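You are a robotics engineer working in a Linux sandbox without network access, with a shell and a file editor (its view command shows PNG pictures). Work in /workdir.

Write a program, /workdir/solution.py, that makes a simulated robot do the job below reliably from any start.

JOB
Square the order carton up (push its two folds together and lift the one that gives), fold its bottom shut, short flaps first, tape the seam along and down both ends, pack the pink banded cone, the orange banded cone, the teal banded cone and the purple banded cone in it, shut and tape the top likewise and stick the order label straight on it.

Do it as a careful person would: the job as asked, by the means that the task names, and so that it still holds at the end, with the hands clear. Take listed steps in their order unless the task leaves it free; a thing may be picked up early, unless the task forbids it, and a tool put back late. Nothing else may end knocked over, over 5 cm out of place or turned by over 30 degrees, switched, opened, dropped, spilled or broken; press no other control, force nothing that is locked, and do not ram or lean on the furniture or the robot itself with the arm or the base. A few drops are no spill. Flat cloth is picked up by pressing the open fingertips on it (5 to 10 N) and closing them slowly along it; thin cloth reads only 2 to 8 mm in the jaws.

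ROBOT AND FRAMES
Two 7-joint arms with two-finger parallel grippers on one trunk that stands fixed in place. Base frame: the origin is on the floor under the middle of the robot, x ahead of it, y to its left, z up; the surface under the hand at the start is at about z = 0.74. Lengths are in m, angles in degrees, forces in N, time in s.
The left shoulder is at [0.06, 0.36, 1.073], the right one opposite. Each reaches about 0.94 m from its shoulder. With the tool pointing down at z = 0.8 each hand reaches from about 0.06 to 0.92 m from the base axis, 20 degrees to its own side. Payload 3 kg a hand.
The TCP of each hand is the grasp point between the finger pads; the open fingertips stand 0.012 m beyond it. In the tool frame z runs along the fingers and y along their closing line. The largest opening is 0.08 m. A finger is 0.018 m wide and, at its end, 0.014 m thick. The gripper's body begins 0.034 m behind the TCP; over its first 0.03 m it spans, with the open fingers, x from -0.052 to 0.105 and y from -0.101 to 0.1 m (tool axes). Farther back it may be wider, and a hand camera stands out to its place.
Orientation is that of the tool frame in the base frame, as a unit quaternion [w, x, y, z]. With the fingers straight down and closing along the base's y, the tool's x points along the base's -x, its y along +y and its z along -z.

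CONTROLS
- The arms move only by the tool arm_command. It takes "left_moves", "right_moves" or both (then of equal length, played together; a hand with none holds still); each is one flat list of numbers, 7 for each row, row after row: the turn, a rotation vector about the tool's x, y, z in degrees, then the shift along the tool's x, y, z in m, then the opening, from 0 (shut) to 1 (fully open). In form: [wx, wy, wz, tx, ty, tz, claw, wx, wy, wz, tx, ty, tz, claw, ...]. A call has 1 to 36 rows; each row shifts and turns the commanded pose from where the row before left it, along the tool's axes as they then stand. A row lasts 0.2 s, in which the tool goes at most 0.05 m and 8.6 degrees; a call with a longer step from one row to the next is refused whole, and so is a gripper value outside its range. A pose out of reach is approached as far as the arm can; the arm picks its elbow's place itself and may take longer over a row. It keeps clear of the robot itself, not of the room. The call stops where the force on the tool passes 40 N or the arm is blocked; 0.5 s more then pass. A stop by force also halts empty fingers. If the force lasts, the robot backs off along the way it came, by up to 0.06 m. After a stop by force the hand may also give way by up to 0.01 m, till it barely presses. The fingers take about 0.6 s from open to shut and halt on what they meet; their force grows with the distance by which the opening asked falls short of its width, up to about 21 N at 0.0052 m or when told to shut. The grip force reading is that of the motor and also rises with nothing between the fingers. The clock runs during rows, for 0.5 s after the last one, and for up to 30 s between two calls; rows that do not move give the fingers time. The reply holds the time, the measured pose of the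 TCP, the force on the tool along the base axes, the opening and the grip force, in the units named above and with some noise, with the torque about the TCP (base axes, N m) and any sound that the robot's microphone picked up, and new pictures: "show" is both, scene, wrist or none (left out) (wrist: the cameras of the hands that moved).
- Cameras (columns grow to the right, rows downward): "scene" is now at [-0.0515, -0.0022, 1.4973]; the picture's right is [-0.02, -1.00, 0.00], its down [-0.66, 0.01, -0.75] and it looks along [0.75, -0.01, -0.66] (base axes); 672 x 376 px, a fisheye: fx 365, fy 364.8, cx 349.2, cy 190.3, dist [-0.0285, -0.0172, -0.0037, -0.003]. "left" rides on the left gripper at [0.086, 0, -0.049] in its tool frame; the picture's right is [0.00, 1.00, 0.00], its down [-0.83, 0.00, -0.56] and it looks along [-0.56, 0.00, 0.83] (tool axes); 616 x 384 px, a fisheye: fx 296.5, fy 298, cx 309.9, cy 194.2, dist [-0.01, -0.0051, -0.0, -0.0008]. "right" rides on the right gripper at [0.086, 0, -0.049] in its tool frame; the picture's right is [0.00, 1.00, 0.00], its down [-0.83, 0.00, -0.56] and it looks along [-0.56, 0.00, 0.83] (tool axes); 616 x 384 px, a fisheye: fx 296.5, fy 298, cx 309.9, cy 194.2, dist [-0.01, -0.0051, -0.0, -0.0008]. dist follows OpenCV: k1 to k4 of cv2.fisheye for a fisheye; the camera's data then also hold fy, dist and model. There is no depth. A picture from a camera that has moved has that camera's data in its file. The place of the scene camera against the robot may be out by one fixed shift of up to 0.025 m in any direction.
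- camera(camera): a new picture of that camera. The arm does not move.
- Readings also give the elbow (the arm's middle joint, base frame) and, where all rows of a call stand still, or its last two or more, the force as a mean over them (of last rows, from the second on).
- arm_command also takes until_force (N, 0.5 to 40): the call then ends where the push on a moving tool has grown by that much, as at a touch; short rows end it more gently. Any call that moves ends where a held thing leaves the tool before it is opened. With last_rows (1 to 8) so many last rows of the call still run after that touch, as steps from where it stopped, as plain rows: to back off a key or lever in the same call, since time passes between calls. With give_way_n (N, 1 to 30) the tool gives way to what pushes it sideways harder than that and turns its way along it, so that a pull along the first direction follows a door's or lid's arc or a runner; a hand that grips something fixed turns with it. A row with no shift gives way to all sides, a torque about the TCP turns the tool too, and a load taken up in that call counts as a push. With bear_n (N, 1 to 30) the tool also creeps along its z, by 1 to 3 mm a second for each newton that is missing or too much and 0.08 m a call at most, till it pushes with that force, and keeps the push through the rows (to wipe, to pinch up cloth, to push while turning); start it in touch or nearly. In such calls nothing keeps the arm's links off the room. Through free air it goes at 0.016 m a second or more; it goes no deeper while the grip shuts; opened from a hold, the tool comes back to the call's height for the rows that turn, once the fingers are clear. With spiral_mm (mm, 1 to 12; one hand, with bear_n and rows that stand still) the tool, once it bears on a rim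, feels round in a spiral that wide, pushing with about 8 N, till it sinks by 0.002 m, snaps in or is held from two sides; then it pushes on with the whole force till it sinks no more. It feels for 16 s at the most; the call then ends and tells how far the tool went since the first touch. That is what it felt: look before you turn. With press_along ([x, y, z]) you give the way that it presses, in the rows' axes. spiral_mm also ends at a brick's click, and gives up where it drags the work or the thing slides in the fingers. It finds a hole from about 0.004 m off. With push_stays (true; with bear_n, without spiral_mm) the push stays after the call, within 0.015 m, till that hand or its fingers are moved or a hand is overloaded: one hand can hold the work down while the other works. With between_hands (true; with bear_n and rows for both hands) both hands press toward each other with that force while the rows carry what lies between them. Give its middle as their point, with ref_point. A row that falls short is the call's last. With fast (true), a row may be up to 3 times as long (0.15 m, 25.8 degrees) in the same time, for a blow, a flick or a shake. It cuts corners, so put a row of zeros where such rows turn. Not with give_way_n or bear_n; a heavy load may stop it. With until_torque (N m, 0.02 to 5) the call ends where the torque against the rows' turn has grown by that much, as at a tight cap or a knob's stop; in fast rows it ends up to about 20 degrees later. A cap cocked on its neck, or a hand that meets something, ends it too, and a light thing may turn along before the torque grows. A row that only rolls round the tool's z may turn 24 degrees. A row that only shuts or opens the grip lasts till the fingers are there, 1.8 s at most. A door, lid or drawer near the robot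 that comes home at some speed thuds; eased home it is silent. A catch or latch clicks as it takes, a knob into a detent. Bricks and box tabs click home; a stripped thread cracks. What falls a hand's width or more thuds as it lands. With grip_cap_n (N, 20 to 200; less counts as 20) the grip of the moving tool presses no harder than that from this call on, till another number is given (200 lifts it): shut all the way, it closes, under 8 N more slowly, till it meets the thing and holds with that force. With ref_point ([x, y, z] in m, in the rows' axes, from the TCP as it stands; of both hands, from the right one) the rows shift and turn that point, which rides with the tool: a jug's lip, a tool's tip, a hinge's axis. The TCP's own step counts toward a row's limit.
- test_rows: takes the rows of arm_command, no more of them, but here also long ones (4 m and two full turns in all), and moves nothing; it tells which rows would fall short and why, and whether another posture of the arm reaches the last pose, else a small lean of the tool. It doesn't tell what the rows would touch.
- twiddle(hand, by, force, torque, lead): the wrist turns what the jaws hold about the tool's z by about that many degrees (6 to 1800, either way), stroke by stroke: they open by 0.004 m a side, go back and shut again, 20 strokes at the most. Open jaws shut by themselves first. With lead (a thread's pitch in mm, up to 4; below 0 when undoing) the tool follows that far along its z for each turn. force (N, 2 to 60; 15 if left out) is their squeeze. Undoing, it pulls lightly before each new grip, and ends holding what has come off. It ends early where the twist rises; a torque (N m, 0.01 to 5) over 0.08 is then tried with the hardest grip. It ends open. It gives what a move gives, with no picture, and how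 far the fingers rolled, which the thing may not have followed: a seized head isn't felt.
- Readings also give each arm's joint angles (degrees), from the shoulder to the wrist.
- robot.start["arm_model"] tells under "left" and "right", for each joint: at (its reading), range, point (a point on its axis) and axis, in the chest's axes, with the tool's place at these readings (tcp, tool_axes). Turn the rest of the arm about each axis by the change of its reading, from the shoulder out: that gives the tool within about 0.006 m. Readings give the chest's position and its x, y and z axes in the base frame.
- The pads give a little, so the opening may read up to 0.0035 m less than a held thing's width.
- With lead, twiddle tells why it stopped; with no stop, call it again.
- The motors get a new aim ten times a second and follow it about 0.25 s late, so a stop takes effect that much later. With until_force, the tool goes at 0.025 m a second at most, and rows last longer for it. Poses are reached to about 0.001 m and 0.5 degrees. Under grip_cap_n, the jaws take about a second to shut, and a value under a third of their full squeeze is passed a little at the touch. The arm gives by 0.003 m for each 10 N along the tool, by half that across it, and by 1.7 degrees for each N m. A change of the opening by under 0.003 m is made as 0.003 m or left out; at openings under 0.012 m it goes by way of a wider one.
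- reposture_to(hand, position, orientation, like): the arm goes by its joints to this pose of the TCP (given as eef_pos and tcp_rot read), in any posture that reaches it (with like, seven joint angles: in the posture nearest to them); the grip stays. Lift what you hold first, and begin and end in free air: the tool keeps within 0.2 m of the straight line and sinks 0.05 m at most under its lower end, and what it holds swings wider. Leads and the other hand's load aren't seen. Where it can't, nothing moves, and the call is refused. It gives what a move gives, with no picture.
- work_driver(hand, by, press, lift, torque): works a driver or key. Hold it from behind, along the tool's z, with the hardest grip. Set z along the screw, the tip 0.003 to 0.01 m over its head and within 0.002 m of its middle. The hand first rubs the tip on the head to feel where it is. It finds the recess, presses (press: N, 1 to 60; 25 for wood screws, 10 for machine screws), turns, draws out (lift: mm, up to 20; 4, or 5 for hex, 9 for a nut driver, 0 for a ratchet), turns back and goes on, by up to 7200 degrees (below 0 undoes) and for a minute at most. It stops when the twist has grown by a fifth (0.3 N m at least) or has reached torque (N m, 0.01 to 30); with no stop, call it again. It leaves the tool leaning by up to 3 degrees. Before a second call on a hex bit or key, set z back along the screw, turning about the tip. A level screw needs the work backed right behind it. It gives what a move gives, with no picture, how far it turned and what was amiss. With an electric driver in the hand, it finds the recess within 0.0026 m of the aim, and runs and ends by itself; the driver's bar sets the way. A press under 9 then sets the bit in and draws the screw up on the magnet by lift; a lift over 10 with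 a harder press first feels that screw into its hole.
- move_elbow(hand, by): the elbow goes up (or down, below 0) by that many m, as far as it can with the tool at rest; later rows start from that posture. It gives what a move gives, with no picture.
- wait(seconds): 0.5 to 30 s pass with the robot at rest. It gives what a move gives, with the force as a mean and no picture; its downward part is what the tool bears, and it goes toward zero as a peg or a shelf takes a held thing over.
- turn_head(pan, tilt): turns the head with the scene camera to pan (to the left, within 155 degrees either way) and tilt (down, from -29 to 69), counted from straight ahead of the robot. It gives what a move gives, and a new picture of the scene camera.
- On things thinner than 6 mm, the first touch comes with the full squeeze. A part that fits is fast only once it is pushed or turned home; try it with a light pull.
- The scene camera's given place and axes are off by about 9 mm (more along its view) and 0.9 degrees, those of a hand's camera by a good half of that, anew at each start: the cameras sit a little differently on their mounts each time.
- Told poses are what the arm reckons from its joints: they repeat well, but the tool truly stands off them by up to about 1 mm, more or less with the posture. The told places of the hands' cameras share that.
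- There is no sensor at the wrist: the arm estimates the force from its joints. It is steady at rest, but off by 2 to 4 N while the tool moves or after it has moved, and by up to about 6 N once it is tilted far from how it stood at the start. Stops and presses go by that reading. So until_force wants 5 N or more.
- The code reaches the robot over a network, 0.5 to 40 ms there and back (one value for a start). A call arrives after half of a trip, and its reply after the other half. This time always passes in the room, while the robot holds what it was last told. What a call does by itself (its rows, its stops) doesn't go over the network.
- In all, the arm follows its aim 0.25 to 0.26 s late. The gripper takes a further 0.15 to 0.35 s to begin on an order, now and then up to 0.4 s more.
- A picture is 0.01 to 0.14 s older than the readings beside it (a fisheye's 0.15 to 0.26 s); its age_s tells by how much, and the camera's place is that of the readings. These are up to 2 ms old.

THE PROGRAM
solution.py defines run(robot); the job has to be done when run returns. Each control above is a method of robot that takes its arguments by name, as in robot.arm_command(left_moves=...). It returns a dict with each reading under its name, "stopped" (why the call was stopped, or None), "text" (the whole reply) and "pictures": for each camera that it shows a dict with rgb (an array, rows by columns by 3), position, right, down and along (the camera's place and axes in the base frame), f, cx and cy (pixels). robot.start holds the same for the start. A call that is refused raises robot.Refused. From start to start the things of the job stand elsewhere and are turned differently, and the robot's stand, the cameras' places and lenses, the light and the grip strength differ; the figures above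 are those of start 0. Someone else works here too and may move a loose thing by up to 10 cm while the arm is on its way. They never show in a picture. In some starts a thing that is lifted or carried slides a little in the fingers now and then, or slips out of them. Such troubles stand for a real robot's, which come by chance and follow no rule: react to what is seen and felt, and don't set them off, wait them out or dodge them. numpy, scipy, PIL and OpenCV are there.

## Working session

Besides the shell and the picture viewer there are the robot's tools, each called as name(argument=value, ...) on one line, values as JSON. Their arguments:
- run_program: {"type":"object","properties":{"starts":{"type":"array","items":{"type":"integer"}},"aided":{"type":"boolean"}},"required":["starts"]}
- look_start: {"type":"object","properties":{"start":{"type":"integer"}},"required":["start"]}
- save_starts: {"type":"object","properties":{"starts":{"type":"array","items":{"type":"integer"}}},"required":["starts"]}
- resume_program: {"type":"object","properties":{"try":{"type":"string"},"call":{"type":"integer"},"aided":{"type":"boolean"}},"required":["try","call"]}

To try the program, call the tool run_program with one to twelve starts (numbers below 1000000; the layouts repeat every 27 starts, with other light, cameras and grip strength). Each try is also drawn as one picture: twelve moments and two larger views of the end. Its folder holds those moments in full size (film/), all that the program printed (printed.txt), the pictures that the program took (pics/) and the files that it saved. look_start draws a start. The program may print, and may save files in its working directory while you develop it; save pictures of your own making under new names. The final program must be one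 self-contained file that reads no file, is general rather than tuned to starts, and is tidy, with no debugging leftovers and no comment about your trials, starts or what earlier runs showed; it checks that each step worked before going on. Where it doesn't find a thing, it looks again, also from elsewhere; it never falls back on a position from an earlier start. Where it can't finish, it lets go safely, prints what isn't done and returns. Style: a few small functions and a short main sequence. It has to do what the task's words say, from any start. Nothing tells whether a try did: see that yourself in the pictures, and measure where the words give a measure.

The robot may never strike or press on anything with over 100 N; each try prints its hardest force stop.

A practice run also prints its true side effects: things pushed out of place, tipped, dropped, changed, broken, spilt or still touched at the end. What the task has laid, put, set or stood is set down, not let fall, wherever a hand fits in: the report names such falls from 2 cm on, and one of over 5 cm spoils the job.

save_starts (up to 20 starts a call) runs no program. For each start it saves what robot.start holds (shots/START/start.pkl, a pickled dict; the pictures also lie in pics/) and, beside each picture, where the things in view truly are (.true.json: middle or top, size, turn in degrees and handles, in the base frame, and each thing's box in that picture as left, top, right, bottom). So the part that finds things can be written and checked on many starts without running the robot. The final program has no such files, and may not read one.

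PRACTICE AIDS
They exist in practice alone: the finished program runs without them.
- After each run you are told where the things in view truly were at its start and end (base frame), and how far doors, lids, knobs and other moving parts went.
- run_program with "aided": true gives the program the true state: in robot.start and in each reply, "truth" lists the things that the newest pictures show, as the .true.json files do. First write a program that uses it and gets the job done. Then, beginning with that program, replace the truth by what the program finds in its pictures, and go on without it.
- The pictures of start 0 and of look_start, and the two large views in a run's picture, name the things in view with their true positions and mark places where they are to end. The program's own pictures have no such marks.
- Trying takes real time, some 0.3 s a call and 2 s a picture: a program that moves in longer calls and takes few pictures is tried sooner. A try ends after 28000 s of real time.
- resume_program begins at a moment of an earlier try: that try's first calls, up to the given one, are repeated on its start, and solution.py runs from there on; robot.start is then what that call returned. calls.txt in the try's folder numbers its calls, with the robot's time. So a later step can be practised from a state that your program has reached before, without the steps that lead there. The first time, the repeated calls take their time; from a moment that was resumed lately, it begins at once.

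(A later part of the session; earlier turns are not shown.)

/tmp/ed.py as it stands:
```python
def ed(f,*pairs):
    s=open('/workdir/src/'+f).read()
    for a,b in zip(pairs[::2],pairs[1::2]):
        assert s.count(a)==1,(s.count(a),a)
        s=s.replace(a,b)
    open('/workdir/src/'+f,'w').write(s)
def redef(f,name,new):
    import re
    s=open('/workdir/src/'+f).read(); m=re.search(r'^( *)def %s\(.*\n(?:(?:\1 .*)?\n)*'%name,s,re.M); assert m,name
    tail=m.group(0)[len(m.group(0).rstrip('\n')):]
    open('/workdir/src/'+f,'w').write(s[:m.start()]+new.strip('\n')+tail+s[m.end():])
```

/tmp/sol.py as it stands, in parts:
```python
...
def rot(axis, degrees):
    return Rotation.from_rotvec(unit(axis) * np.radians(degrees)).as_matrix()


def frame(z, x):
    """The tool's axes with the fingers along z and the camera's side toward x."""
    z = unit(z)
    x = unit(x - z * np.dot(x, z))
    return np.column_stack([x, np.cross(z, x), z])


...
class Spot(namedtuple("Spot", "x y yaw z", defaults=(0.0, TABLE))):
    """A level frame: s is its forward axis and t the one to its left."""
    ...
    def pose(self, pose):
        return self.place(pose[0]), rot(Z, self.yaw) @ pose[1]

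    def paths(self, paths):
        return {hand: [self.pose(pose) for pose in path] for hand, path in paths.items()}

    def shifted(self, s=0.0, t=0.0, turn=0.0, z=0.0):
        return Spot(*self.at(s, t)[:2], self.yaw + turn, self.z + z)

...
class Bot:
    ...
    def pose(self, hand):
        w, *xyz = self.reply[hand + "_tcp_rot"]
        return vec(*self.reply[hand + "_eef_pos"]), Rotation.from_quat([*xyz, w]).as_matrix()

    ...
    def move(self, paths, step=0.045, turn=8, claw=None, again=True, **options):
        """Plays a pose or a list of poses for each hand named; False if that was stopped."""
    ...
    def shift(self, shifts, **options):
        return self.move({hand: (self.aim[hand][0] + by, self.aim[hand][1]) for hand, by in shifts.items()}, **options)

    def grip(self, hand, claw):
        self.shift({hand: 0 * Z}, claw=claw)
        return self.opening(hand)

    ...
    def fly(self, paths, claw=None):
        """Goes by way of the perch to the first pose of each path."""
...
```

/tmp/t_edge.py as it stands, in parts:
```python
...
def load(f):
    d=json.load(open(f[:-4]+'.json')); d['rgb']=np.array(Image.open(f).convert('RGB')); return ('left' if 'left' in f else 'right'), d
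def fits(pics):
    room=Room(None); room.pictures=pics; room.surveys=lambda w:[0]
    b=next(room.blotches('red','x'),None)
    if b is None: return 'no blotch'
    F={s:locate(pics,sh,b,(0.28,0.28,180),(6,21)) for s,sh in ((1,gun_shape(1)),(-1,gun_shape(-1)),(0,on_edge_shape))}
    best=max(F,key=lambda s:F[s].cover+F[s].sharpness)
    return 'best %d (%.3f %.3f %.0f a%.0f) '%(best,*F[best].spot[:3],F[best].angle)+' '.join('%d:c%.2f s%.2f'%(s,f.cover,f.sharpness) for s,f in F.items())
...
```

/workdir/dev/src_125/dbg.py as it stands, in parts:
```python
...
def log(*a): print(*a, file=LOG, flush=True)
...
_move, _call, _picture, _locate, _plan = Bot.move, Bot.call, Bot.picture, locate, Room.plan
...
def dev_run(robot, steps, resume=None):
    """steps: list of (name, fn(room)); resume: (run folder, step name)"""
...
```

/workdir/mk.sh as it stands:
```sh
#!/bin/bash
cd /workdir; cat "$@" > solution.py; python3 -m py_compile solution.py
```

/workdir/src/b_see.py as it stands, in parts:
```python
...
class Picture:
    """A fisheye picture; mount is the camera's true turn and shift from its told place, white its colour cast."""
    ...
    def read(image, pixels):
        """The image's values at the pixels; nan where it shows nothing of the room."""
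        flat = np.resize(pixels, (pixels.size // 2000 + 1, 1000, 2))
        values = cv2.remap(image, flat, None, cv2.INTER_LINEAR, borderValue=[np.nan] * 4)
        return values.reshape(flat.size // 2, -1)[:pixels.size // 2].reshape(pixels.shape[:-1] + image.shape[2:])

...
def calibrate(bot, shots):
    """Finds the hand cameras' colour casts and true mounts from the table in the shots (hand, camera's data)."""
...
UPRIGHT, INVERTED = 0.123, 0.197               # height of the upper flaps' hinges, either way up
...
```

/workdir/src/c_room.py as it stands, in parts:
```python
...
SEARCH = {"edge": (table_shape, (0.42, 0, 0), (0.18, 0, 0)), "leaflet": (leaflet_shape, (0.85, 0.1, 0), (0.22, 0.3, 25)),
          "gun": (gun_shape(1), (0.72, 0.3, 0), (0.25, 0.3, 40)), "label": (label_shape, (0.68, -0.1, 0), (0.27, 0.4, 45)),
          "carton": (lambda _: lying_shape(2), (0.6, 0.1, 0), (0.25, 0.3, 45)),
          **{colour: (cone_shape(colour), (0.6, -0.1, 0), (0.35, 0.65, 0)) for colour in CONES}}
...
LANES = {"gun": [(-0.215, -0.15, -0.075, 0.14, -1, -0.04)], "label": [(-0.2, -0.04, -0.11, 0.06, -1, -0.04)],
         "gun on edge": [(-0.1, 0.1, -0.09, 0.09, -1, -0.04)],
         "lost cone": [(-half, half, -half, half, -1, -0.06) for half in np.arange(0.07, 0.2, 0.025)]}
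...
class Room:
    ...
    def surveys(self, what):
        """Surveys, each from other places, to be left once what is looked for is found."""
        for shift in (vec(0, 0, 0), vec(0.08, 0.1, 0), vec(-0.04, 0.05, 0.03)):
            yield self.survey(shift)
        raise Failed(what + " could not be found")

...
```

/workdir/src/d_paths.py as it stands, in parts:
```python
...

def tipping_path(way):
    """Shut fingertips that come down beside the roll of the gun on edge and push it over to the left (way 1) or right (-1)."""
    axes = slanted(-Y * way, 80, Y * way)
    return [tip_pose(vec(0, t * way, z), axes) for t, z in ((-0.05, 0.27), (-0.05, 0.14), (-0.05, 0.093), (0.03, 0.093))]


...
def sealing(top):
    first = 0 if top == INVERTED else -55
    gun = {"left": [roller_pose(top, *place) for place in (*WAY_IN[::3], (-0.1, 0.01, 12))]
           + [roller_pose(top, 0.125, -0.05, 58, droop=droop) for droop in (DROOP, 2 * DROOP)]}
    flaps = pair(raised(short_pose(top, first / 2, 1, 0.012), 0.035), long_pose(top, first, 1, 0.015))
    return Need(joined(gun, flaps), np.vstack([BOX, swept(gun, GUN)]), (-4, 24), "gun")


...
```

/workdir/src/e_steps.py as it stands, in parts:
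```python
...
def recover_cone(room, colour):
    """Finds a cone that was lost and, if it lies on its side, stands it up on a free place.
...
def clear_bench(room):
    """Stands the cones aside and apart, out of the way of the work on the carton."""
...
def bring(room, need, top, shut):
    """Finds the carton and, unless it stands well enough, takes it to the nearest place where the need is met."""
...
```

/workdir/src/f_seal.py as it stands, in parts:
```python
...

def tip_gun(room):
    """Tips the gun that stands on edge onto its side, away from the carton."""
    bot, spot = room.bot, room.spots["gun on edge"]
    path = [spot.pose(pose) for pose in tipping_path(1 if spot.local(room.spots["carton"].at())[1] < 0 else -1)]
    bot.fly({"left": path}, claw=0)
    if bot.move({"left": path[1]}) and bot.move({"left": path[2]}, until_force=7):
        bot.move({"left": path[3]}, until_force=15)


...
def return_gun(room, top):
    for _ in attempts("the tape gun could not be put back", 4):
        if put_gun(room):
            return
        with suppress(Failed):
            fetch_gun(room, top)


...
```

```bash
cd /workdir && grep -h "search_gun" runs/100_start2012/log.txt runs/098_start2003/log.txt | head -5 | cut -c1-200; ls runs/100_start2012 | head -30; grep -l "turn_gun" runs/*/log.txt | tr '\n' ' '
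```

```text
  fit fetch_gun/search_gun [] red 764,277,6.9 a0 c0.39 s0.43 guess 540,290,0.0
  fit fetch_gun/search_gun [] red 747,369,29.0 a0 c0.87 s0.57 guess 540,290,0.0
  fit fetch_gun/search_gun [] red 714,302,0.6 a0 c0.97 s0.64 guess 620,370,0.0
  fit fetch_gun/search_gun [] red 709,391,21.8 a0 c0.78 s0.54 guess 620,370,0.0
calls.txt
f007.pkl
f008.pkl
f009.pkl
f010.pkl
f012.pkl
f014.pkl
f016.pkl
f018.pkl
f020.pkl
f022.pkl
f024.pkl
f026.pkl
f028.pkl
f030.pkl
f032.pkl
f034.pkl
f035.pkl
f036.pkl
f037.pkl
f041.pkl
f045.pkl
f047.pkl
f049.pkl
f051.pkl
f052.pkl
f055.pkl
f058.pkl
f061.pkl
f065.pkl
runs/096_start2002/log.txt runs/097_start2002/log.txt runs/098_start2003/log.txt runs/098_start2005/log.txt runs/098_start2008/log.txt runs/098_start2010/log.txt runs/098_start2016/log.txt runs/098_start2021/log.txt runs/100_start1006/log.txt runs/100_start2005/log.txt runs/100_start2012/log.txt runs/100_start2017/log.txt runs/100_start213/log.txt runs/101_start2997/log.txt runs/101_start2998/log.txt runs/101_start2999/log.txt runs/101_start3000/log.txt runs/101_start3001/log.txt runs/101_start3003/log.txt runs/101_start3005/log.txt runs/101_start3006/log.txt runs/101_start3008/log.txt runs/110_start3002/log.txt runs/110_start3009/log.txt runs/110_start3010/log.txt runs/110_start3011/log.txt runs/110_start3012/log.txt runs/110_start3013/log.txt runs/110_start3014/log.txt runs/110_start3015/log.txt runs/110_start3016/log.txt runs/110_start3017/log.txt runs/111_start3018/log.txt runs/111_start3019/log.txt runs/111_start3020/log.txt runs/111_start3021/log.txt runs/111_start3022/log.txt runs/111_start3023/log.txt runs/111_start3031/log.txt runs/111_start3034/log.txt runs/113_start4055/log.txt runs/113_start4057/log.txt runs/114_start4054/log.txt runs/114_start4055/log.txt runs/114_start4057/log.txt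 runs/118_start4055/log.txt runs/118_start4057/log.txt 
```

```bash
cd /workdir && python3 - <<'E'
s=open('/tmp/t_edge.py').read()
s=s[:s.index('else:\n')]+'''else:
    runs=[l[:-7] for l in sorted(glob.glob('runs/*/log.txt'))[::-1] if 'search_gun' in open(l).read()][int(sys.argv[1])::2]
    for r in runs[:9]:
        fs=sorted(glob.glob(r+'p*surveys.survey*.pkl')); L=open(r+'log.txt').read()
        old=re.findall(r'search_gun \\[\\] red (\\S+) a0 (c\\S+ s\\S+)',L)[:2]
        for k in range(6,len(fs),6):
            D=[pickle.load(open(f,'rb')) for f in fs[k:k+6]]; T={}
            for d in D: T.update(d['truth'])
            t=T.get('red tape gun',{})
            print(r[5:-1],t.get('centre'),t.get('tilt'),fits([Picture(d['data'],d['mount'],d['white']) for d in D]),flush=True)
'''
open('/tmp/t_edge.py','w').write(s)
E
(timeout 200 python3 /tmp/t_edge.py 0 > /tmp/a.txt 2>&1 &  timeout 200 python3 /tmp/t_edge.py 1 > /tmp/b.txt 2>&1; wait); cat /tmp/a.txt /tmp/b.txt
```

```text
100_start213 [0.661, 0.414, 0.769] 0 best 1 (0.804 0.363 1 a10) 1:c0.88 s0.68 -1:c0.71 s0.58 0:c0.61 s0.52
100_start213 [0.661, 0.414, 0.769] 0 best 1 (0.804 0.364 1 a9) 1:c0.88 s0.68 -1:c0.71 s0.58 0:c0.60 s0.52
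100_start213 [0.661, 0.414, 0.769] 0 best 1 (0.804 0.364 1 a7) 1:c0.88 s0.68 -1:c0.71 s0.58 0:c0.61 s0.51
100_start213 [0.659, 0.354, 0.769] 0 best 1 (0.809 0.351 19 a20) 1:c0.91 s0.67 -1:c0.72 s0.56 0:c0.59 s0.50
098_start2021 None None best 1 (0.718 0.383 -0 a16) 1:c0.96 s0.69 -1:c0.78 s0.57 0:c0.69 s0.52
098_start2021 [0.461, 0.308, 0.769] 0 best 1 (0.610 0.290 13 a11) 1:c0.98 s0.66 -1:c0.70 s0.54 0:c0.61 s0.47
098_start2010 [0.489, 0.312, 0.769] 0 best 1 (0.557 0.178 -44 a16) 1:c0.99 s0.64 -1:c0.75 s0.53 0:c0.62 s0.45
098_start2005 [0.657, 0.261, 0.769] 0 best 1 (0.791 0.194 -7 a8) 1:c0.92 s0.64 -1:c0.69 s0.53 0:c0.63 s0.48
100_start2012 [0.617, 0.314, 0.767] 176 best -1 (0.747 0.369 29 a6) 1:c0.39 s0.43 -1:c0.87 s0.57 0:c0.49 s0.53
098_start2016 [0.496, 0.293, 0.767] 176 best -1 (0.627 0.344 28 a19) 1:c0.42 s0.43 -1:c0.93 s0.56 0:c0.49 s0.48
098_start2008 None None best 1 (0.725 0.369 3 a17) 1:c0.96 s0.68 -1:c0.76 s0.56 0:c0.65 s0.49
098_start2003 [0.573, 0.351, 0.769] 0 best 1 (0.714 0.302 1 a9) 1:c0.97 s0.64 -1:c0.78 s0.54 0:c0.61 s0.47
096_start2002 [0.58, 0.169, 0.767] 176 best -1 (0.719 0.191 15 a14) 1:c0.39 s0.39 -1:c0.91 s0.53 0:c0.49 s0.49
096_start2002 [0.581, 0.171, 0.767] 176 best -1 (0.721 0.187 13 a6) 1:c0.52 s0.38 -1:c0.89 s0.53 0:c0.50 s0.47
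096_start2002 [0.581, 0.174, 0.767] 176 best -1 (0.722 0.185 11 a11) 1:c0.41 s0.37 -1:c0.91 s0.53 0:c0.50 s0.47
```

```bash
cd /workdir && cat > /tmp/t_load.py <<'E'
import json, glob
from PIL import Image
def load(f):
    d = json.load(open(f[:-4] + '.json')); d['rgb'] = np.array(Image.open(f).convert('RGB')); return ('left' if 'left' in f else 'right'), d
def restore(room, run):
    P = [f for f in sorted(glob.glob('/workdir/runs/%s/pics/*.png' % run)) if '/000_' not in f][:6]
    shots = [load(f) for f in P]; bot = room.bot; calibrate(bot, shots)
    room.pictures = [Picture(d, bot.mount[h], bot.white[h]) for h, d in shots]
    room.spots.update({name: _locate(room.pictures, *search).spot for name, search in SEARCH.items()}); room.gun_place = room.spots['gun']
def start(robot): robot.start.update({k: v for k, v in pickle.load(open('/workdir/shots/0/start.pkl', 'rb')).items() if k not in robot.start})
KEYS = 'find bench open stand square short bottom flip splay pack top label'.split()
STEPS = [(k, f) for k, (_, f) in zip(KEYS, STEPS)] + [('end', let_go)]
E
cat > /tmp/t_a.py <<'E'
def prep(room):
    restore(room, '125_start5005')
    room.spots.update(pink=Spot(0.635, -0.599), orange=Spot(0.525, -0.599), teal=Spot(0.415, -0.599), purple=Spot(0.484, -0.699), carton=Spot(0.55, 0.07, 10))
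def back(room):
    return_gun(room, INVERTED); bring(room, sealing(INVERTED), INVERTED, shut=True)
def run(robot):
    start(robot); dev_run(robot, [('prep', prep), ('back', back), STEPS[6], STEPS[-1]])
E
./mk.sh src/[a-z]_*.py src/dbg.py /tmp/t_load.py /tmp/t_a.py
```

```text
(no output)
```

resume_program(try="125_start5005", call=273, aided=true)

```text
start 5005: the program ran to its end; ended at 1137 s after 428 calls; force stops 0; side effects: none; picture: runs/127_start5005/film.png
truly, at the start (base frame, m): pink banded cone middle [0.542, -0.283, 0.787], turned 2.0 degrees; order carton inside top [0.455, 0.2, 0.818], turned -79.0 degrees; orange banded cone middle [0.469, -0.262, 0.787], turned 142.0 degrees; teal banded cone middle [0.419, -0.171, 0.787], turned 25.0 degrees; purple banded cone middle [0.653, -0.239, 0.787], turned 153.0 degrees; order label middle [0.564, -0.107, 0.815], turned -87.0 degrees; order carton back top flap middle [0.634, 0.081, 0.751], turned to 0.0 degrees (shut 90.0, open 0.0); order carton back wall middle [0.537, 0.063, 0.751], turned to 178.0 degrees (shut 90.0, open 0.0); order carton front top flap middle [0.606, 0.229, 0.742], turned to 0.0 degrees (shut 90.0, open 0.0); order carton left top flap middle [0.597, 0.258, 0.748], turned to 0.0 degrees (shut 90.0, open 0.0); order carton left wall middle [0.503, 0.24, 0.748], turned to 2.0 degrees (shut 90.0, open 0.0); order carton back bottom flap middle [0.439, 0.045, 0.751], turned to 0.0 degrees (shut 90.0, open 0.0); leaflet middle [0.865, 0.222, 0.873], turned -86.0 degrees; order carton front bottom flap middle [0.412, 0.192, 0.742], turned to 0.0 degrees (shut 90.0, open 0.0); order carton left bottom flap middle [0.41, 0.222, 0.748], turned to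 0.0 degrees (shut 90.0, open 0.0); order carton right bottom flap middle [0.449, 0.016, 0.744], turned to -0.0 degrees (shut 90.0, open 0.0)
truly, at the end (base frame, m): order carton middle [0.463, 0.122, 0.876], turned -177.0 degrees; pink banded cone middle [0.635, -0.599, 0.787], turned 2.0 degrees; order carton inside top [0.466, 0.045, 0.931], turned -177.0 degrees; orange banded cone middle [0.525, -0.599, 0.787], turned 142.0 degrees; teal banded cone middle [0.415, -0.599, 0.787], turned 24.0 degrees; purple banded cone middle [0.484, -0.699, 0.787], turned 153.0 degrees; order label middle [0.564, -0.107, 0.815], turned -87.0 degrees; red tape gun middle [0.425, 0.372, 0.786], turned 93.0 degrees; order carton front top flap middle [0.463, 0.121, 0.778], turned to 0.6 degrees (shut 90.0, open 0.0); order carton front bottom flap middle [0.464, 0.091, 0.96], turned to 52.8 degrees (shut 90.0, open 0.0); order carton right wall middle [0.361, 0.04, 0.876], turned to 90.9 degrees (shut 90.0, open 0.0); order carton right top flap middle [0.362, 0.04, 0.782], turned to 1.2 degrees (shut 90.0, open 0.0); order carton right bottom flap middle [0.399, 0.042, 0.935], turned to 87.9 degrees (shut 90.0, open 0.0); order carton left bottom flap middle [0.536, 0.047, 0.935], turned to 87.9 degrees (shut 90.0, open 0.0); order carton left wall middle [0.574, 0.05, 0.876], turned to 90.9 degrees (shut 90.0, open 0.0); order carton left top flap middle [0.575, 0.05, 0.782], turned to -1.2 degrees (shut 90.0, open 0.0)
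truly, parts that move: order carton back top flap turns from 90 (shut) to 0 (open) degrees: 0 at the start, -1.1 to 2.2 on the way, 0.4 at the end; order carton back wall turns from 90 (shut) to 0 (open) degrees: 178 at the start, 45 to 178 on the way, 89.1 at the end; order carton front top flap turns from 90 (shut) to 0 (open) degrees: 0 at the start, 0 to 5 on the way, 0.6 at the end; order carton left top flap turns from 90 (shut) to 0 (open) degrees: 0 at the start, -1.6 to 0 on the way, -1.2 at the end; order carton left wall turns from 90 (shut) to 0 (open) degrees: 2 at the start, 2 to 135 on the way, 90.9 at the end; order carton back bottom flap turns from 90 (shut) to 0 (open) degrees: 0 at the start, -22.7 to 90.3 on the way, 52.9 at the end; order carton front bottom flap turns from 90 (shut) to 0 (open) degrees: 0 at the start, 0 to 90.3 on the way, 52.8 at the end; order carton left bottom flap turns from 90 (shut) to 0 (open) degrees: 0 at the start, 0 to 99.1 on the way, 87.9 at the end
FAILED back Failed('the tape gun could not be put back')
```

```bash
cd /workdir && grep -vE "swing|clear|survey" runs/127_start5005/log.txt | cut -c1-190 | head -70
```

```text
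===== prep after call 0
===== back after call 0
  fit fetch_gun/search_gun [] red 717,194,12.1 a7 c0.38 s0.33 guess 490,180,0.0
  fit fetch_gun/search_gun [] red 257,174,-171.4 a11 c0.55 s0.33 guess 490,180,0.0
  fit fetch_gun/search_gun [] red tape 607,207,14.3 a8 c0.71 s0.50 guess 490,180,0.0
  fit bring/look [7, 8] card 539,73,18.9 a-14 c1.00 s0.41 guess 550,70,10.0 true 539,73,18.1 bbf=53 bw=88 fbf=53 lbf=89 lw=92 rbf=89 rw=92
  plan fetch_gun/bring 415,41,0.0 cost 1.99 here 3.72
[32 521] shove/take_between | l 464,168,927 e0,0,0 a0 F1,1,1 o80 | r 537,-48,926 e-1,0,-1 a0 F-1,-2,0 o80 
[33 523] shove/take_between | l 473,146,927 e-2,8,1 a0 F-8,20,2 o80 | r 532,-29,927 e4,-10,0 a0 F3,-22,1 o80 
[34 525] shove/take_between | l 376,132,927 e1,8,1 a0 F2,24,1 o80 | r 376,-52,927 e1,-9,0 a0 F0,-26,-1 o80 
[35 527] shove/unclasp | l 374,154,928 e0,-1,1 a0 F0,0,-2 o80 | r 374,-73,927 e-1,1,0 a0 F0,-1,0 o80 
  fit bring/look [9, 10] card 414,40,0.3 a20 c0.98 s0.47 guess 415,41,0.0 true 415,40,0.0 bbf=53 bw=89 fbf=53 lbf=88 lw=91 rbf=88 rw=91
  plan fetch_gun/bring 414,40,0.0 cost 1.71 here 1.73
[47 547] fetch_gun/tip_gun | l 619,161,892 e0,0,0 a0 F0,2,2 o0 
[48 549] fetch_gun/tip_gun | l 619,161,845 e0,0,0 a0 F1,0,2 o0 
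[49 553] fetch_gun/tip_gun | l 599,238,845 e0,0,0 a0 F0,0,3 o0 
AGAIN the tape gun could not be laid flat
  fit fetch_gun/search_gun [] red 704,268,23.6 a19 c0.40 s0.34 guess 490,210,0.0
  fit fetch_gun/search_gun [] red 266,118,-149.5 a20 c0.54 s0.39 guess 490,210,0.0
  fit fetch_gun/search_gun [] red tape 584,274,35.0 a7 c0.79 s0.57 guess 490,210,0.0
  fit bring/look [17, 18] card 414,40,0.1 a-59 c1.00 s0.47 guess 414,40,0.3 true 415,40,0.0 bbf=53 bw=89 fbf=53 lbf=88 lw=91 rbf=88 rw=91
  plan fetch_gun/bring 467,45,2.5 cost 0.35 here 1.11
[81 600] shove/take_between | l 374,153,927 e0,0,0 a0 F1,1,0 o80 | r 375,-74,927 e1,0,0 a0 F-3,-2,0 o80 
[82 602] shove/take_between | l 375,132,927 e1,9,0 a0 F0,26,-1 o80 | r 376,-53,928 e2,-10,1 a0 F-2,-28,2 o80 
[83 605] shove/take_between | l 424,136,926 e1,9,0 a0 F-2,19,0 o80 | r 434,-49,927 e3,-9,1 a0 F-2,-22,1 o80 
[84 607] shove/unclasp | l 422,156,927 e0,-1,0 a0 F0,0,-1 o80 | r 432,-70,927 e0,0,0 a0 F-1,-2,0 o80 
  fit bring/look [19, 20] card 466,45,3.0 a-4 c1.00 s0.47 guess 467,45,2.5 true 468,45,2.9 bbf=53 bw=89 fbf=53 lbf=88 lw=91 rbf=88 rw=91
  plan fetch_gun/bring 467,45,2.7 cost 0.24 here 0.25
[96 625] fetch_gun/tip_gun | l 611,235,892 e0,0,0 a0 F-1,1,2 o0 
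[97 627] fetch_gun/tip_gun | l 611,235,845 e0,0,0 a0 F-1,0,3 o0 
[98 631] fetch_gun/tip_gun | l 565,300,845 e0,0,0 a0 F0,-1,2 o0 
AGAIN the tape gun could not be laid flat
  fit fetch_gun/search_gun [] red 650,375,46.5 a8 c0.40 s0.38 guess 480,240,0.0
  fit fetch_gun/search_gun [] red 586,426,66.7 a11 c0.57 s0.39 guess 480,240,0.0
  fit fetch_gun/search_gun [] red tape 537,328,55.9 a8 c0.81 s0.60 guess 480,240,0.0
  fit bring/look [27, 28] card 466,45,2.7 a-35 c1.00 s0.47 guess 466,45,3.0 true 468,45,2.9 bbf=53 bw=89 fbf=53 lbf=88 lw=91 rbf=88 rw=91
  plan fetch_gun/bring 480,54,2.7 cost 0.12 here 0.19
[129 671] fetch_gun/tip_gun | l 577,301,892 e0,0,0 a0 F0,1,2 o0 
[130 673] fetch_gun/tip_gun | l 577,301,845 e0,-1,0 a0 F1,2,1 o0 
[131 677] fetch_gun/tip_gun | l 511,346,845 e0,0,0 a0 F-2,1,2 o0 
AGAIN the tape gun could not be put back
  fit fetch_gun/search_gun [] red 562,448,69.3 a17 c0.38 s0.39 guess 450,260,0.0
  fit fetch_gun/search_gun [] red 475,479,90.8 a8 c0.51 s0.37 guess 450,260,0.0
  fit fetch_gun/search_gun [] red tape 474,361,77.1 a7 c0.81 s0.59 guess 450,260,0.0
  fit bring/look [35, 36] card 466,45,2.8 a-63 c0.98 s0.47 guess 466,45,2.7 true 468,45,2.9 bbf=53 bw=89 fbf=53 lbf=88 lw=91 rbf=88 rw=91
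  plan fetch_gun/bring 472,57,2.6 cost 0.10 here 0.15
[162 720] fetch_gun/tip_gun | l 520,350,892 e0,0,0 a0 F-1,1,3 o0 
[163 722] fetch_gun/tip_gun | l 520,350,845 e-1,0,0 a0 F0,0,1 o0 
[164 726] fetch_gun/tip_gun | l 442,368,845 e0,-1,0 a0 F2,1,3 o0 
AGAIN the tape gun could not be laid flat
  fit fetch_gun/search_gun [] red 435,477,95.6 a13 c0.38 s0.41 guess 420,270,0.0
  fit fetch_gun/search_gun [] red 367,476,109.8 a8 c0.55 s0.38 guess 420,270,0.0
  fit fetch_gun/search_gun [] red tape 402,369,98.7 a8 c0.79 s0.58 guess 420,270,0.0
  fit bring/look [43, 44] card 466,44,2.8 a-4 c1.00 s0.46 guess 466,45,2.8 true 468,45,2.9 bbf=53 bw=89 fbf=53 lbf=88 lw=91 rbf=88 rw=91
  plan fetch_gun/bring 474,62,2.2 cost 0.09 here 0.15
[195 767] fetch_gun/tip_gun | l 449,376,892 e0,0,0 a0 F0,0,1 o0 
[196 770] fetch_gun/tip_gun | l 449,377,845 e0,0,0 a0 F0,1,3 o0 
[197 773] fetch_gun/tip_gun | l 370,365,845 e0,0,0 a0 F2,1,2 o0 
AGAIN the tape gun could not be laid flat
  fit fetch_gun/search_gun [] red 372,476,106.6 a18 c0.42 s0.43 guess 400,260,0.0
  fit fetch_gun/search_gun [] red 311,463,122.0 a18 c0.68 s0.39 guess 400,260,0.0
  fit fetch_gun/search_gun [] red tape 354,356,113.2 a6 c0.80 s0.50 guess 400,260,0.0
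  fit bring/look [51, 52] card 466,44,2.7 a16 c0.98 s0.47 guess 466,44,2.8 true 468,45,2.9 bbf=53 bw=89 fbf=53 lbf=88 lw=91 rbf=88 rw=91
  plan fetch_gun/bring 475,60,2.5 cost 0.09 here 0.15
[228 819] fetch_gun/tip_gun | l 310,338,892 e0,0,0 a0 F1,3,2 o0 
[229 821] fetch_gun/tip_gun | l 310,337,846 e0,0,1 a0 F2,2,1 o0 
[230 825] fetch_gun/tip_gun | l 384,369,845 e0,0,0 a0 F1,2,2 o0 
AGAIN the tape gun could not be put back
  fit fetch_gun/search_gun [] red 483,487,85.3 a12 c0.40 s0.39 guess 420,300,0.0
  fit fetch_gun/search_gun [] red 397,490,104.0 a14 c0.58 s0.38 guess 420,300,0.0
```

View /workdir/runs/127_start5005/film.png

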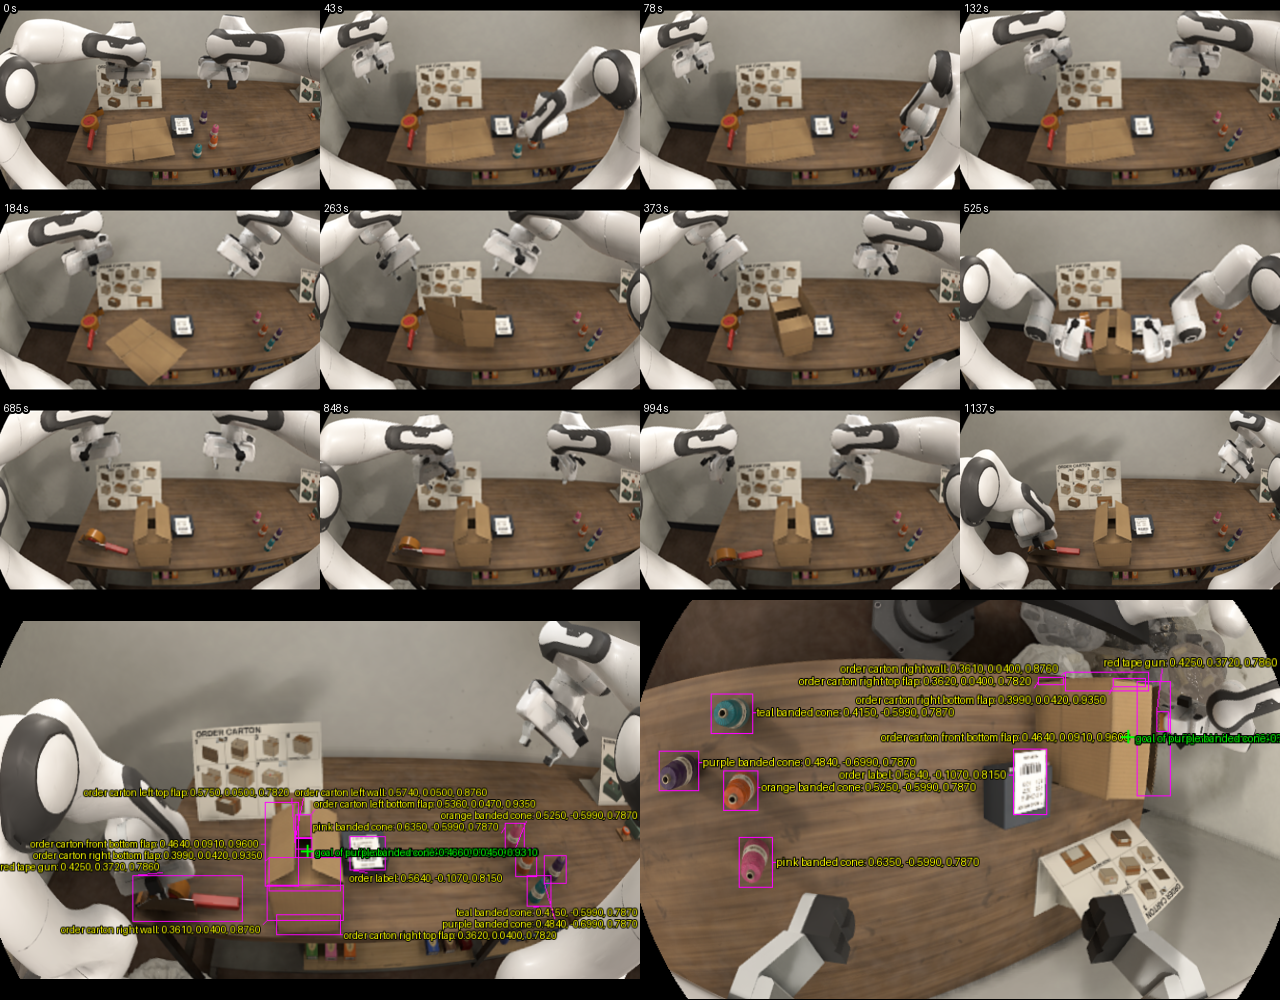

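```bash
cd /workdir && cat > /tmp/e2.py <<'E'
exec(open('/tmp/ed.py').read())
redef('d_paths.py','tipping_path','''
def roll_pose(lean=0, up=0.0):
    """The left hand round the roll of the gun on edge, which leans to the left by that much."""
    pivot, turn = Y * 0.029, rot(X, -lean)
    return pivot + turn @ (Z * 0.09 - pivot) + Z * up, turn @ frame(-Z, X)
''')
redef('f_seal.py','tip_gun','''
def lay_flat(room):
    """Takes the gun that stands on edge by its roll, and leans it over in its own place till it settles on its side."""
    bot, spot, place = room.bot, room.spots.pop("gun on edge"), room.gun_place.shifted(-0.105, -0.03)
    bot.fly(spot.paths({"left": [roll_pose(0, 0.18), roll_pose()]}), claw=1)
    bot.move({"left": spot.pose(roll_pose(0, 0.05))})
    if bot.move({"left": spot.pose(roll_pose())}, until_force=7) and bot.grip("left", 0) > 0.04:
        bot.fly(place.paths({"left": [roll_pose(0, 0.25), roll_pose(48)]}))
        bot.move({"left": place.pose(roll_pose(48, 0.06))})
        bot.move({"left": place.pose(roll_pose(48))}, until_force=7)
    bot.grip("left", 1)
    bot.shift({"left": -0.06 * bot.aim["left"][1][:, 2]}, step=0.005)
''')
ed('f_seal.py','''        tip_gun(room)
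        del room.spots[name]
''','''        lay_flat(room)
''')
ed('c_room.py','''[(-0.1, 0.1, -0.09, 0.09, -1, -0.04)]''','''[(-0.04, 0.04, -0.107, 0.107, -1, -0.04)]''')
E
python3 /tmp/e2.py && ./mk.sh src/[a-z]_*.py src/dbg.py /tmp/t_load.py /tmp/t_a.py
```

```text
(no output)
```

resume_program(try="125_start5005", call=273, aided=true)

```text
start 5005: the program ran to its end; ended at 856 s after 230 calls; force stops 0; side effects: none; picture: runs/128_start5005/film.png
truly, at the start (base frame, m): pink banded cone middle [0.542, -0.283, 0.787], turned 2.0 degrees; order carton inside top [0.455, 0.2, 0.818], turned -79.0 degrees; orange banded cone middle [0.469, -0.262, 0.787], turned 142.0 degrees; teal banded cone middle [0.419, -0.171, 0.787], turned 25.0 degrees; purple banded cone middle [0.653, -0.239, 0.787], turned 153.0 degrees; order label middle [0.564, -0.107, 0.815], turned -87.0 degrees; order carton back top flap middle [0.634, 0.081, 0.751], turned to 0.0 degrees (shut 90.0, open 0.0); order carton back wall middle [0.537, 0.063, 0.751], turned to 178.0 degrees (shut 90.0, open 0.0); order carton front top flap middle [0.606, 0.229, 0.742], turned to 0.0 degrees (shut 90.0, open 0.0); order carton left top flap middle [0.597, 0.258, 0.748], turned to 0.0 degrees (shut 90.0, open 0.0); order carton left wall middle [0.503, 0.24, 0.748], turned to 2.0 degrees (shut 90.0, open 0.0); order carton back bottom flap middle [0.439, 0.045, 0.751], turned to 0.0 degrees (shut 90.0, open 0.0); leaflet middle [0.865, 0.222, 0.873], turned -86.0 degrees; order carton front bottom flap middle [0.412, 0.192, 0.742], turned to 0.0 degrees (shut 90.0, open 0.0); order carton left bottom flap middle [0.41, 0.222, 0.748], turned to 0.0 degrees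 (shut 90.0, open 0.0); order carton right bottom flap middle [0.449, 0.016, 0.744], turned to -0.0 degrees (shut 90.0, open 0.0)
truly, at the end (base frame, m): order carton middle [0.489, 0.117, 0.876], turned -160.0 degrees; pink banded cone middle [0.635, -0.599, 0.787], turned 2.0 degrees; order carton inside top [0.515, 0.045, 0.931], turned -160.0 degrees; orange banded cone middle [0.525, -0.599, 0.787], turned 142.0 degrees; teal banded cone middle [0.415, -0.599, 0.787], turned 24.0 degrees; purple banded cone middle [0.484, -0.699, 0.787], turned 153.0 degrees; order label middle [0.564, -0.107, 0.815], turned -87.0 degrees; order carton front bottom flap middle [0.502, 0.082, 0.937], turned to 90.3 degrees (shut 90.0, open 0.0); order carton left bottom flap middle [0.583, 0.068, 0.933], turned to 90.2 degrees (shut 90.0, open 0.0); order carton right bottom flap middle [0.453, 0.024, 0.933], turned to 90.1 degrees (shut 90.0, open 0.0); order carton back bottom flap middle [0.535, 0.011, 0.937], turned to 90.3 degrees (shut 90.0, open 0.0); order carton left wall middle [0.619, 0.083, 0.876], turned to 92.4 degrees (shut 90.0, open 0.0); order carton back wall middle [0.548, -0.025, 0.876], turned to 87.6 degrees (shut 90.0, open 0.0); order carton right wall middle [0.418, 0.01, 0.876], turned to 92.4 degrees (shut 90.0, open 0.0); order carton front top flap middle [0.489, 0.117, 0.778], turned to 0.8 degrees (shut 90.0, open 0.0); label feeder middle [0.59, -0.106, 0.777], turned -87.0 degrees
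truly, parts that move: order carton back top flap turns from 90 (shut) to 0 (open) degrees: 0 at the start, -1.1 to 1 on the way, 0.4 at the end; order carton back wall turns from 90 (shut) to 0 (open) degrees: 178 at the start, 87.6 to 178 on the way, 87.6 at the end; order carton front top flap turns from 90 (shut) to 0 (open) degrees: 0 at the start, -1.1 to 2 on the way, 0.8 at the end; order carton left top flap turns from 90 (shut) to 0 (open) degrees: 0 at the start, -1.3 to 0 on the way, -1.1 at the end; order carton left wall turns from 90 (shut) to 0 (open) degrees: 2 at the start, 2 to 92.4 on the way, 92.4 at the end; order carton back bottom flap turns from 90 (shut) to 0 (open) degrees: 0 at the start, 0 to 90.3 on the way, 90.3 at the end; order carton front bottom flap turns from 90 (shut) to 0 (open) degrees: 0 at the start, 0 to 90.3 on the way, 90.3 at the end; order carton left bottom flap turns from 90 (shut) to 0 (open) degrees: 0 at the start, 0 to 90.3 on the way, 90.2 at the end
```

```bash
cd /workdir; cat runs/128_start5005/printed.txt; grep -vE "swing|clear|survey|roll \||along_wall|onto_top" runs/128_start5005/log.txt | cut -c1-190 | head -75
```

```text
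===== prep after call 0
===== back after call 0
  fit fetch_gun/search_gun [] red 717,209,16.8 a16 c0.36 s0.33 guess 490,180,0.0
  fit fetch_gun/search_gun [] red 265,188,-173.7 a18 c0.54 s0.34 guess 490,180,0.0
  fit fetch_gun/search_gun [] red tape 608,208,14.3 a8 c0.70 s0.50 guess 490,180,0.0
  fit bring/look [7, 8] card 538,72,18.8 a-21 c1.00 s0.41 guess 550,70,10.0 true 539,73,18.1 bbf=53 bw=88 fbf=53 ftf=2 lbf=89 rbf=89 rw=92
  plan fetch_gun/bring 459,41,4.9 cost 0.55 here 3.63
[32 522] shove/take_between | l 464,167,927 e0,0,0 a0 F2,1,0 o80 | r 537,-48,927 e0,0,0 a0 F-1,-3,0 o80 
[33 524] shove/take_between | l 472,146,927 e-1,9,1 a0 F-7,20,2 o80 | r 532,-29,927 e5,-10,1 a0 F5,-23,0 o80 
[34 526] shove/take_between | l 412,129,927 e1,8,0 a0 F-2,21,1 o80 | r 429,-55,927 e3,-10,1 a0 F3,-22,0 o80 
[35 528] shove/unclasp | l 410,150,927 e0,-1,0 a0 F1,0,-1 o80 | r 429,-75,926 e1,0,0 a0 F-2,-2,2 o80 
  fit bring/look [9, 10] card 458,41,5.4 a4 c0.98 s0.47 guess 459,41,4.9 true 460,41,5.1 bbf=53 bw=88 fbf=53 lbf=88 rbf=88 rw=92
  plan fetch_gun/bring 458,41,4.9 cost 0.35 here 0.36
[47 550] fetch_gun/lay_flat | l 608,207,880 e0,-1,0 a0 F0,3,2 o80 
[48 553] fetch_gun/lay_flat | l 608,207,831 e0,-1,1 a0 F0,1,3 o80 
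[49 554] fetch_gun/lay_flat | l 609,207,831 e0,0,1 a0 F0,2,3 o50 
[53 563] fetch_gun/lay_flat | l 613,426,884 e1,-1,2 a0 F0,1,-4 o50 
[54 566] fetch_gun/lay_flat | l 612,427,822 e0,0,0 a0 F1,2,-4 o50 
[55 567] fetch_gun/lay_flat | l 612,427,822 e0,0,0 a0 F0,1,0 o80 
[56 570] fetch_gun/lay_flat | l 608,471,862 e0,0,1 a0 F-1,0,1 o80 
AGAIN the tape gun could not be laid flat
  fit fetch_gun/search_gun [] red 730,381,13.7 a9 c0.96 s0.65 guess 620,430,0.0
  fit fetch_gun/search_gun [] red 705,465,34.8 a12 c0.74 s0.55 guess 620,430,0.0
  fit fetch_gun/search_gun [] red tape 615,394,17.2 a10 c0.63 s0.49 guess 620,430,0.0
  fit bring/look [17, 18] card 458,41,5.5 a-9 c1.00 s0.47 guess 458,41,5.4 true 460,41,5.1 bbf=53 bw=88 fbf=53 lbf=88 lw=92 rbf=88 rw=92
  plan fetch_gun/bring 473,62,2.7 cost 0.09 here 0.21
[87 617] take_gun/approach | l 632,390,990 e0,-1,1 a0 F-1,1,2 o64 
  fit take_gun/approach [19] red 730,381,13.7 a0 c1.00 s0.66 guess 730,381,13.7
[90 620] fetch_gun/take_gun | l 539,368,825 e0,0,1 a0 F0,1,0 o64 
[91 622] fetch_gun/take_gun | l 546,369,770 e0,-1,0 a0 F1,1,0 o64 
[92 624] fetch_gun/take_gun | l 546,369,771 e1,-1,1 a0 F2,2,3 o22 
[93 625] fetch_gun/take_gun | l 546,369,869 e0,-1,-1 a1 F0,1,-4 o22 
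[94 627] fetch_gun/take_gun | l 546,370,1070 e0,0,0 a0 F-2,0,-2 o22 
AGAIN the tape gun could not be put back
  slip -0.7 mm 7.5 deg grip 43.0
[100 636] return_gun/put_gun | l 538,405,880 e0,0,0 a0 F1,0,-4 o22 
[101 639] return_gun/put_gun | l 538,404,771 e0,-1,0 a0 F0,3,-1 o22 
[102 640] return_gun/put_gun | l 538,405,772 e0,0,1 a0 F1,-1,2 o64 
[103 642] return_gun/put_gun | l 538,405,871 e0,0,0 a0 F1,1,2 o64 
  fit bring/look [21, 22] card 458,41,5.4 a-41 c1.00 s0.47 guess 458,41,5.5 true 460,41,5.1 bbf=53 bw=88 fbf=53 lbf=88 rbf=88 rw=92
  plan back/bring 513,43,19.8 cost 0.52 here 15.66
[116 666] shove/take_between | l 407,150,926 e0,0,-1 a0 F2,1,0 o80 | r 430,-76,926 e0,0,-1 a0 F-2,-3,0 o80 
[117 668] shove/take_between | l 411,129,927 e0,9,0 a0 F-3,25,0 o80 | r 428,-55,926 e2,-10,0 a0 F-2,-27,3 o80 
[118 671] shove/take_between | l 445,116,927 e-2,8,0 a0 F-6,19,3 o80 | r 508,-59,926 e4,-9,0 a0 F4,-20,2 o80 
[119 672] shove/unclasp | l 437,136,927 e0,0,1 a0 F0,1,1 o80 | r 513,-78,926 e0,0,0 a0 F-2,-1,-1 o80 
  fit bring/look [23, 24] card 514,43,19.4 a23 c1.00 s0.41 guess 513,43,19.8 true 514,43,19.9 bbf=53 bw=89 fbf=53 lbf=88 rbf=88 rw=91
  plan back/bring 514,42,19.4 cost 0.37 here 0.38
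===== bottom after call 127
  fit flap_angle/look [25, 26] card 513,42,19.8 a53 c1.00 s0.53 guess 514,43,19.4 true 514,43,19.9 bbf=53 bw=89 fbf=53 lbf=88 rbf=88 rw=91
[140 706] seal/fold_long | l 490,106,984 e0,0,0 a0 F0,3,-1 o80 | r 536,-22,984 e0,-1,0 a0 F-1,-3,1 o80 
[141 709] seal/fold_long | l 496,89,951 e0,0,3 a0 F1,1,8 o80 | r 531,-5,952 e1,0,3 a0 F0,-3,11 o80 
[142 711] seal/fold_long | l 497,89,953 e0,0,7 a0 F-2,1,19 o80 | r 528,-1,958 e-1,0,2 a0 F-1,-1,3 o80 
[143 713] seal/fold_long | r 560,52,957 e0,-1,1 a0 F-2,-4,3 o80 
[144 714] bear_down/press | r 560,52,953 e0,-1,4 a0 F-1,-6,9 o80 
[145 715] bear_down/press | r 560,52,953 e0,-1,9 a0 F-2,-5,16 o80 
[146 716] bear_down/press | r 560,52,953 e0,-1,11 a0 F-4,-6,23 o80 
[147 716] bear_down/press | r 560,52,953 e0,-1,12 a0 F-5,-6,25 o80 
[148 718] seal/fold_long | l 459,190,1074 e-1,-1,0 a0 F2,0,0 o80 
  fit seal/look [27, 28] card 517,47,21.1 a90 c0.96 s0.42 guess 513,42,19.8 true 517,47,19.9 bbf=90 bw=88 fbf=90 ftf=2 lbf=90 lw=92 rbf=90 rw=92
[162 737] take_gun/approach | l 627,415,990 e0,0,0 a0 F-1,0,2 o64 
  fit take_gun/approach [29] red 723,395,6.7 a0 c1.00 s0.67 guess 722,393,6.5
[165 740] seal/take_gun | l 530,405,824 e-1,0,0 a0 F1,1,1 o64 
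[166 743] seal/take_gun | l 538,406,770 e0,0,0 a0 F0,1,3 o64 
[167 744] seal/take_gun | l 538,406,770 e0,0,0 a0 F-1,0,4 o22 
[168 746] seal/take_gun | l 538,406,870 e0,0,0 a1 F0,1,-3 o22 
[169 747] seal/take_gun | l 538,406,1070 e-1,0,0 a0 F2,1,-2 o22 
  slip -0.2 mm 6.6 deg grip 43.2
[186 769] seal/run_tape | r 540,-14,973 e0,-1,-1 a0 F-1,-2,-1 o80 
[187 770] seal/run_tape | r 540,-14,954 e0,-1,0 a0 F-3,-3,1 o80 
[188 771] bear_down/press | r 540,-14,954 e0,-1,6 a0 F-6,-3,12 o80 
[189 772] bear_down/press | r 540,-14,954 e0,-1,9 a0 F-7,-3,19 o80 
[190 772] bear_down/press | r 540,-14,954 e0,-1,10 a0 F-8,-4,22 o80 
  slip 0.2 mm 7.2 deg grip 42.9
[205 812] return_gun/put_gun | l 537,405,880 e0,0,0 a0 F0,1,0 o22 
[206 815] return_gun/put_gun | l 537,405,773 e0,0,2 a1 F1,2,0 o22 
```

View /workdir/runs/128_start5005/film.png

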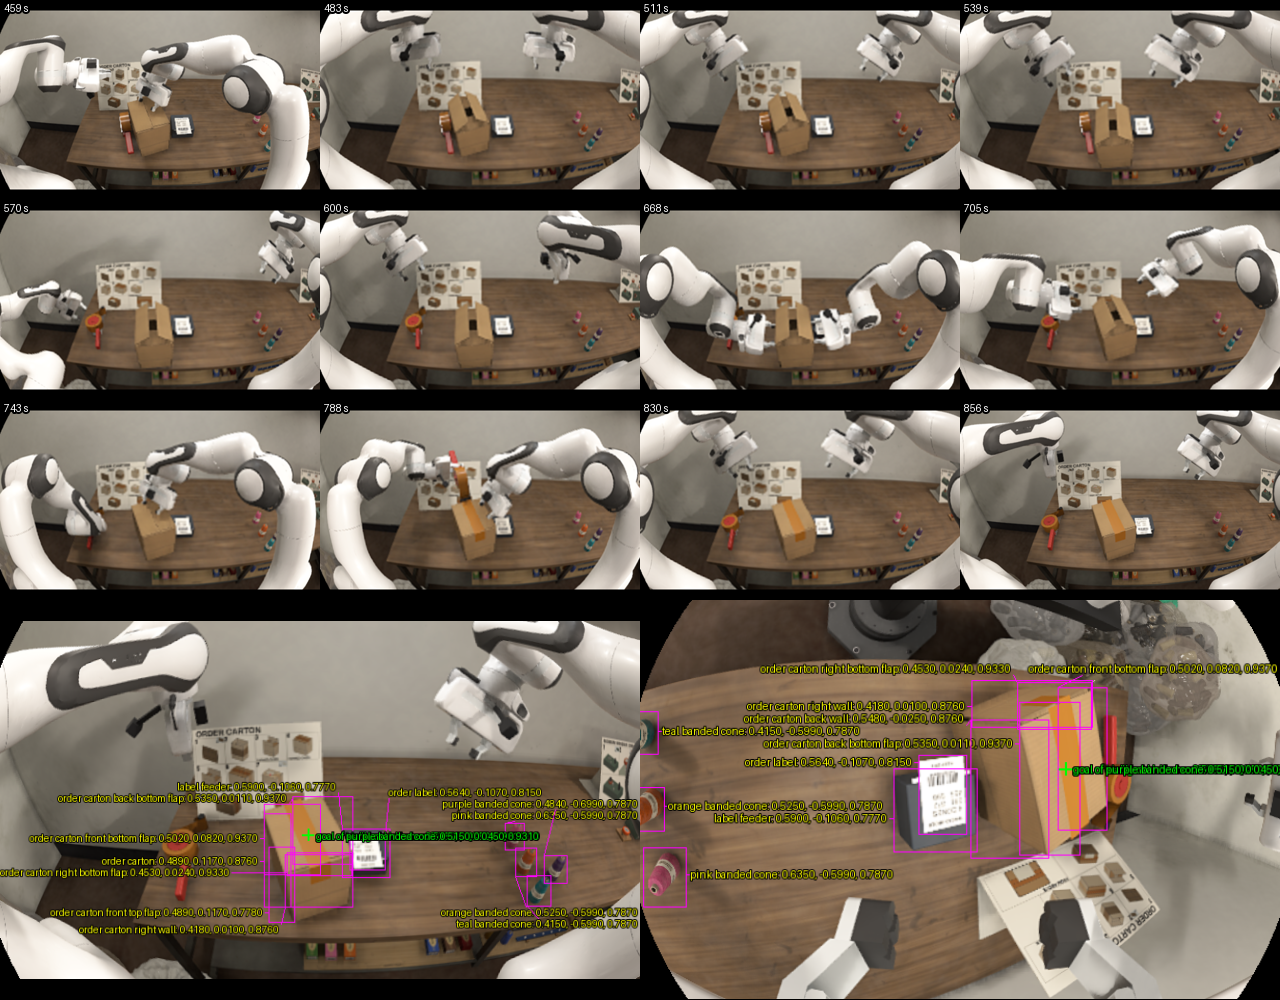

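```bash
cd /workdir && cat > /tmp/t_a.py <<'E'
def prep(room):
    restore(room, '125_start5000')
    room.spots.update(pink=Spot(0.515, -0.601), orange=Spot(0.446, -0.681), teal=Spot(0.626, -0.601))
def back(room):
    recover_cone(room, 'purple'); log(room.spots['purple']); clear_bench(room); log(room.spots)
def run(robot):
    start(robot); dev_run(robot, [('prep', prep), ('back', back), STEPS[-1]])
E
./mk.sh src/[a-z]_*.py src/dbg.py /tmp/t_load.py /tmp/t_a.py
```

```text
(no output)
```

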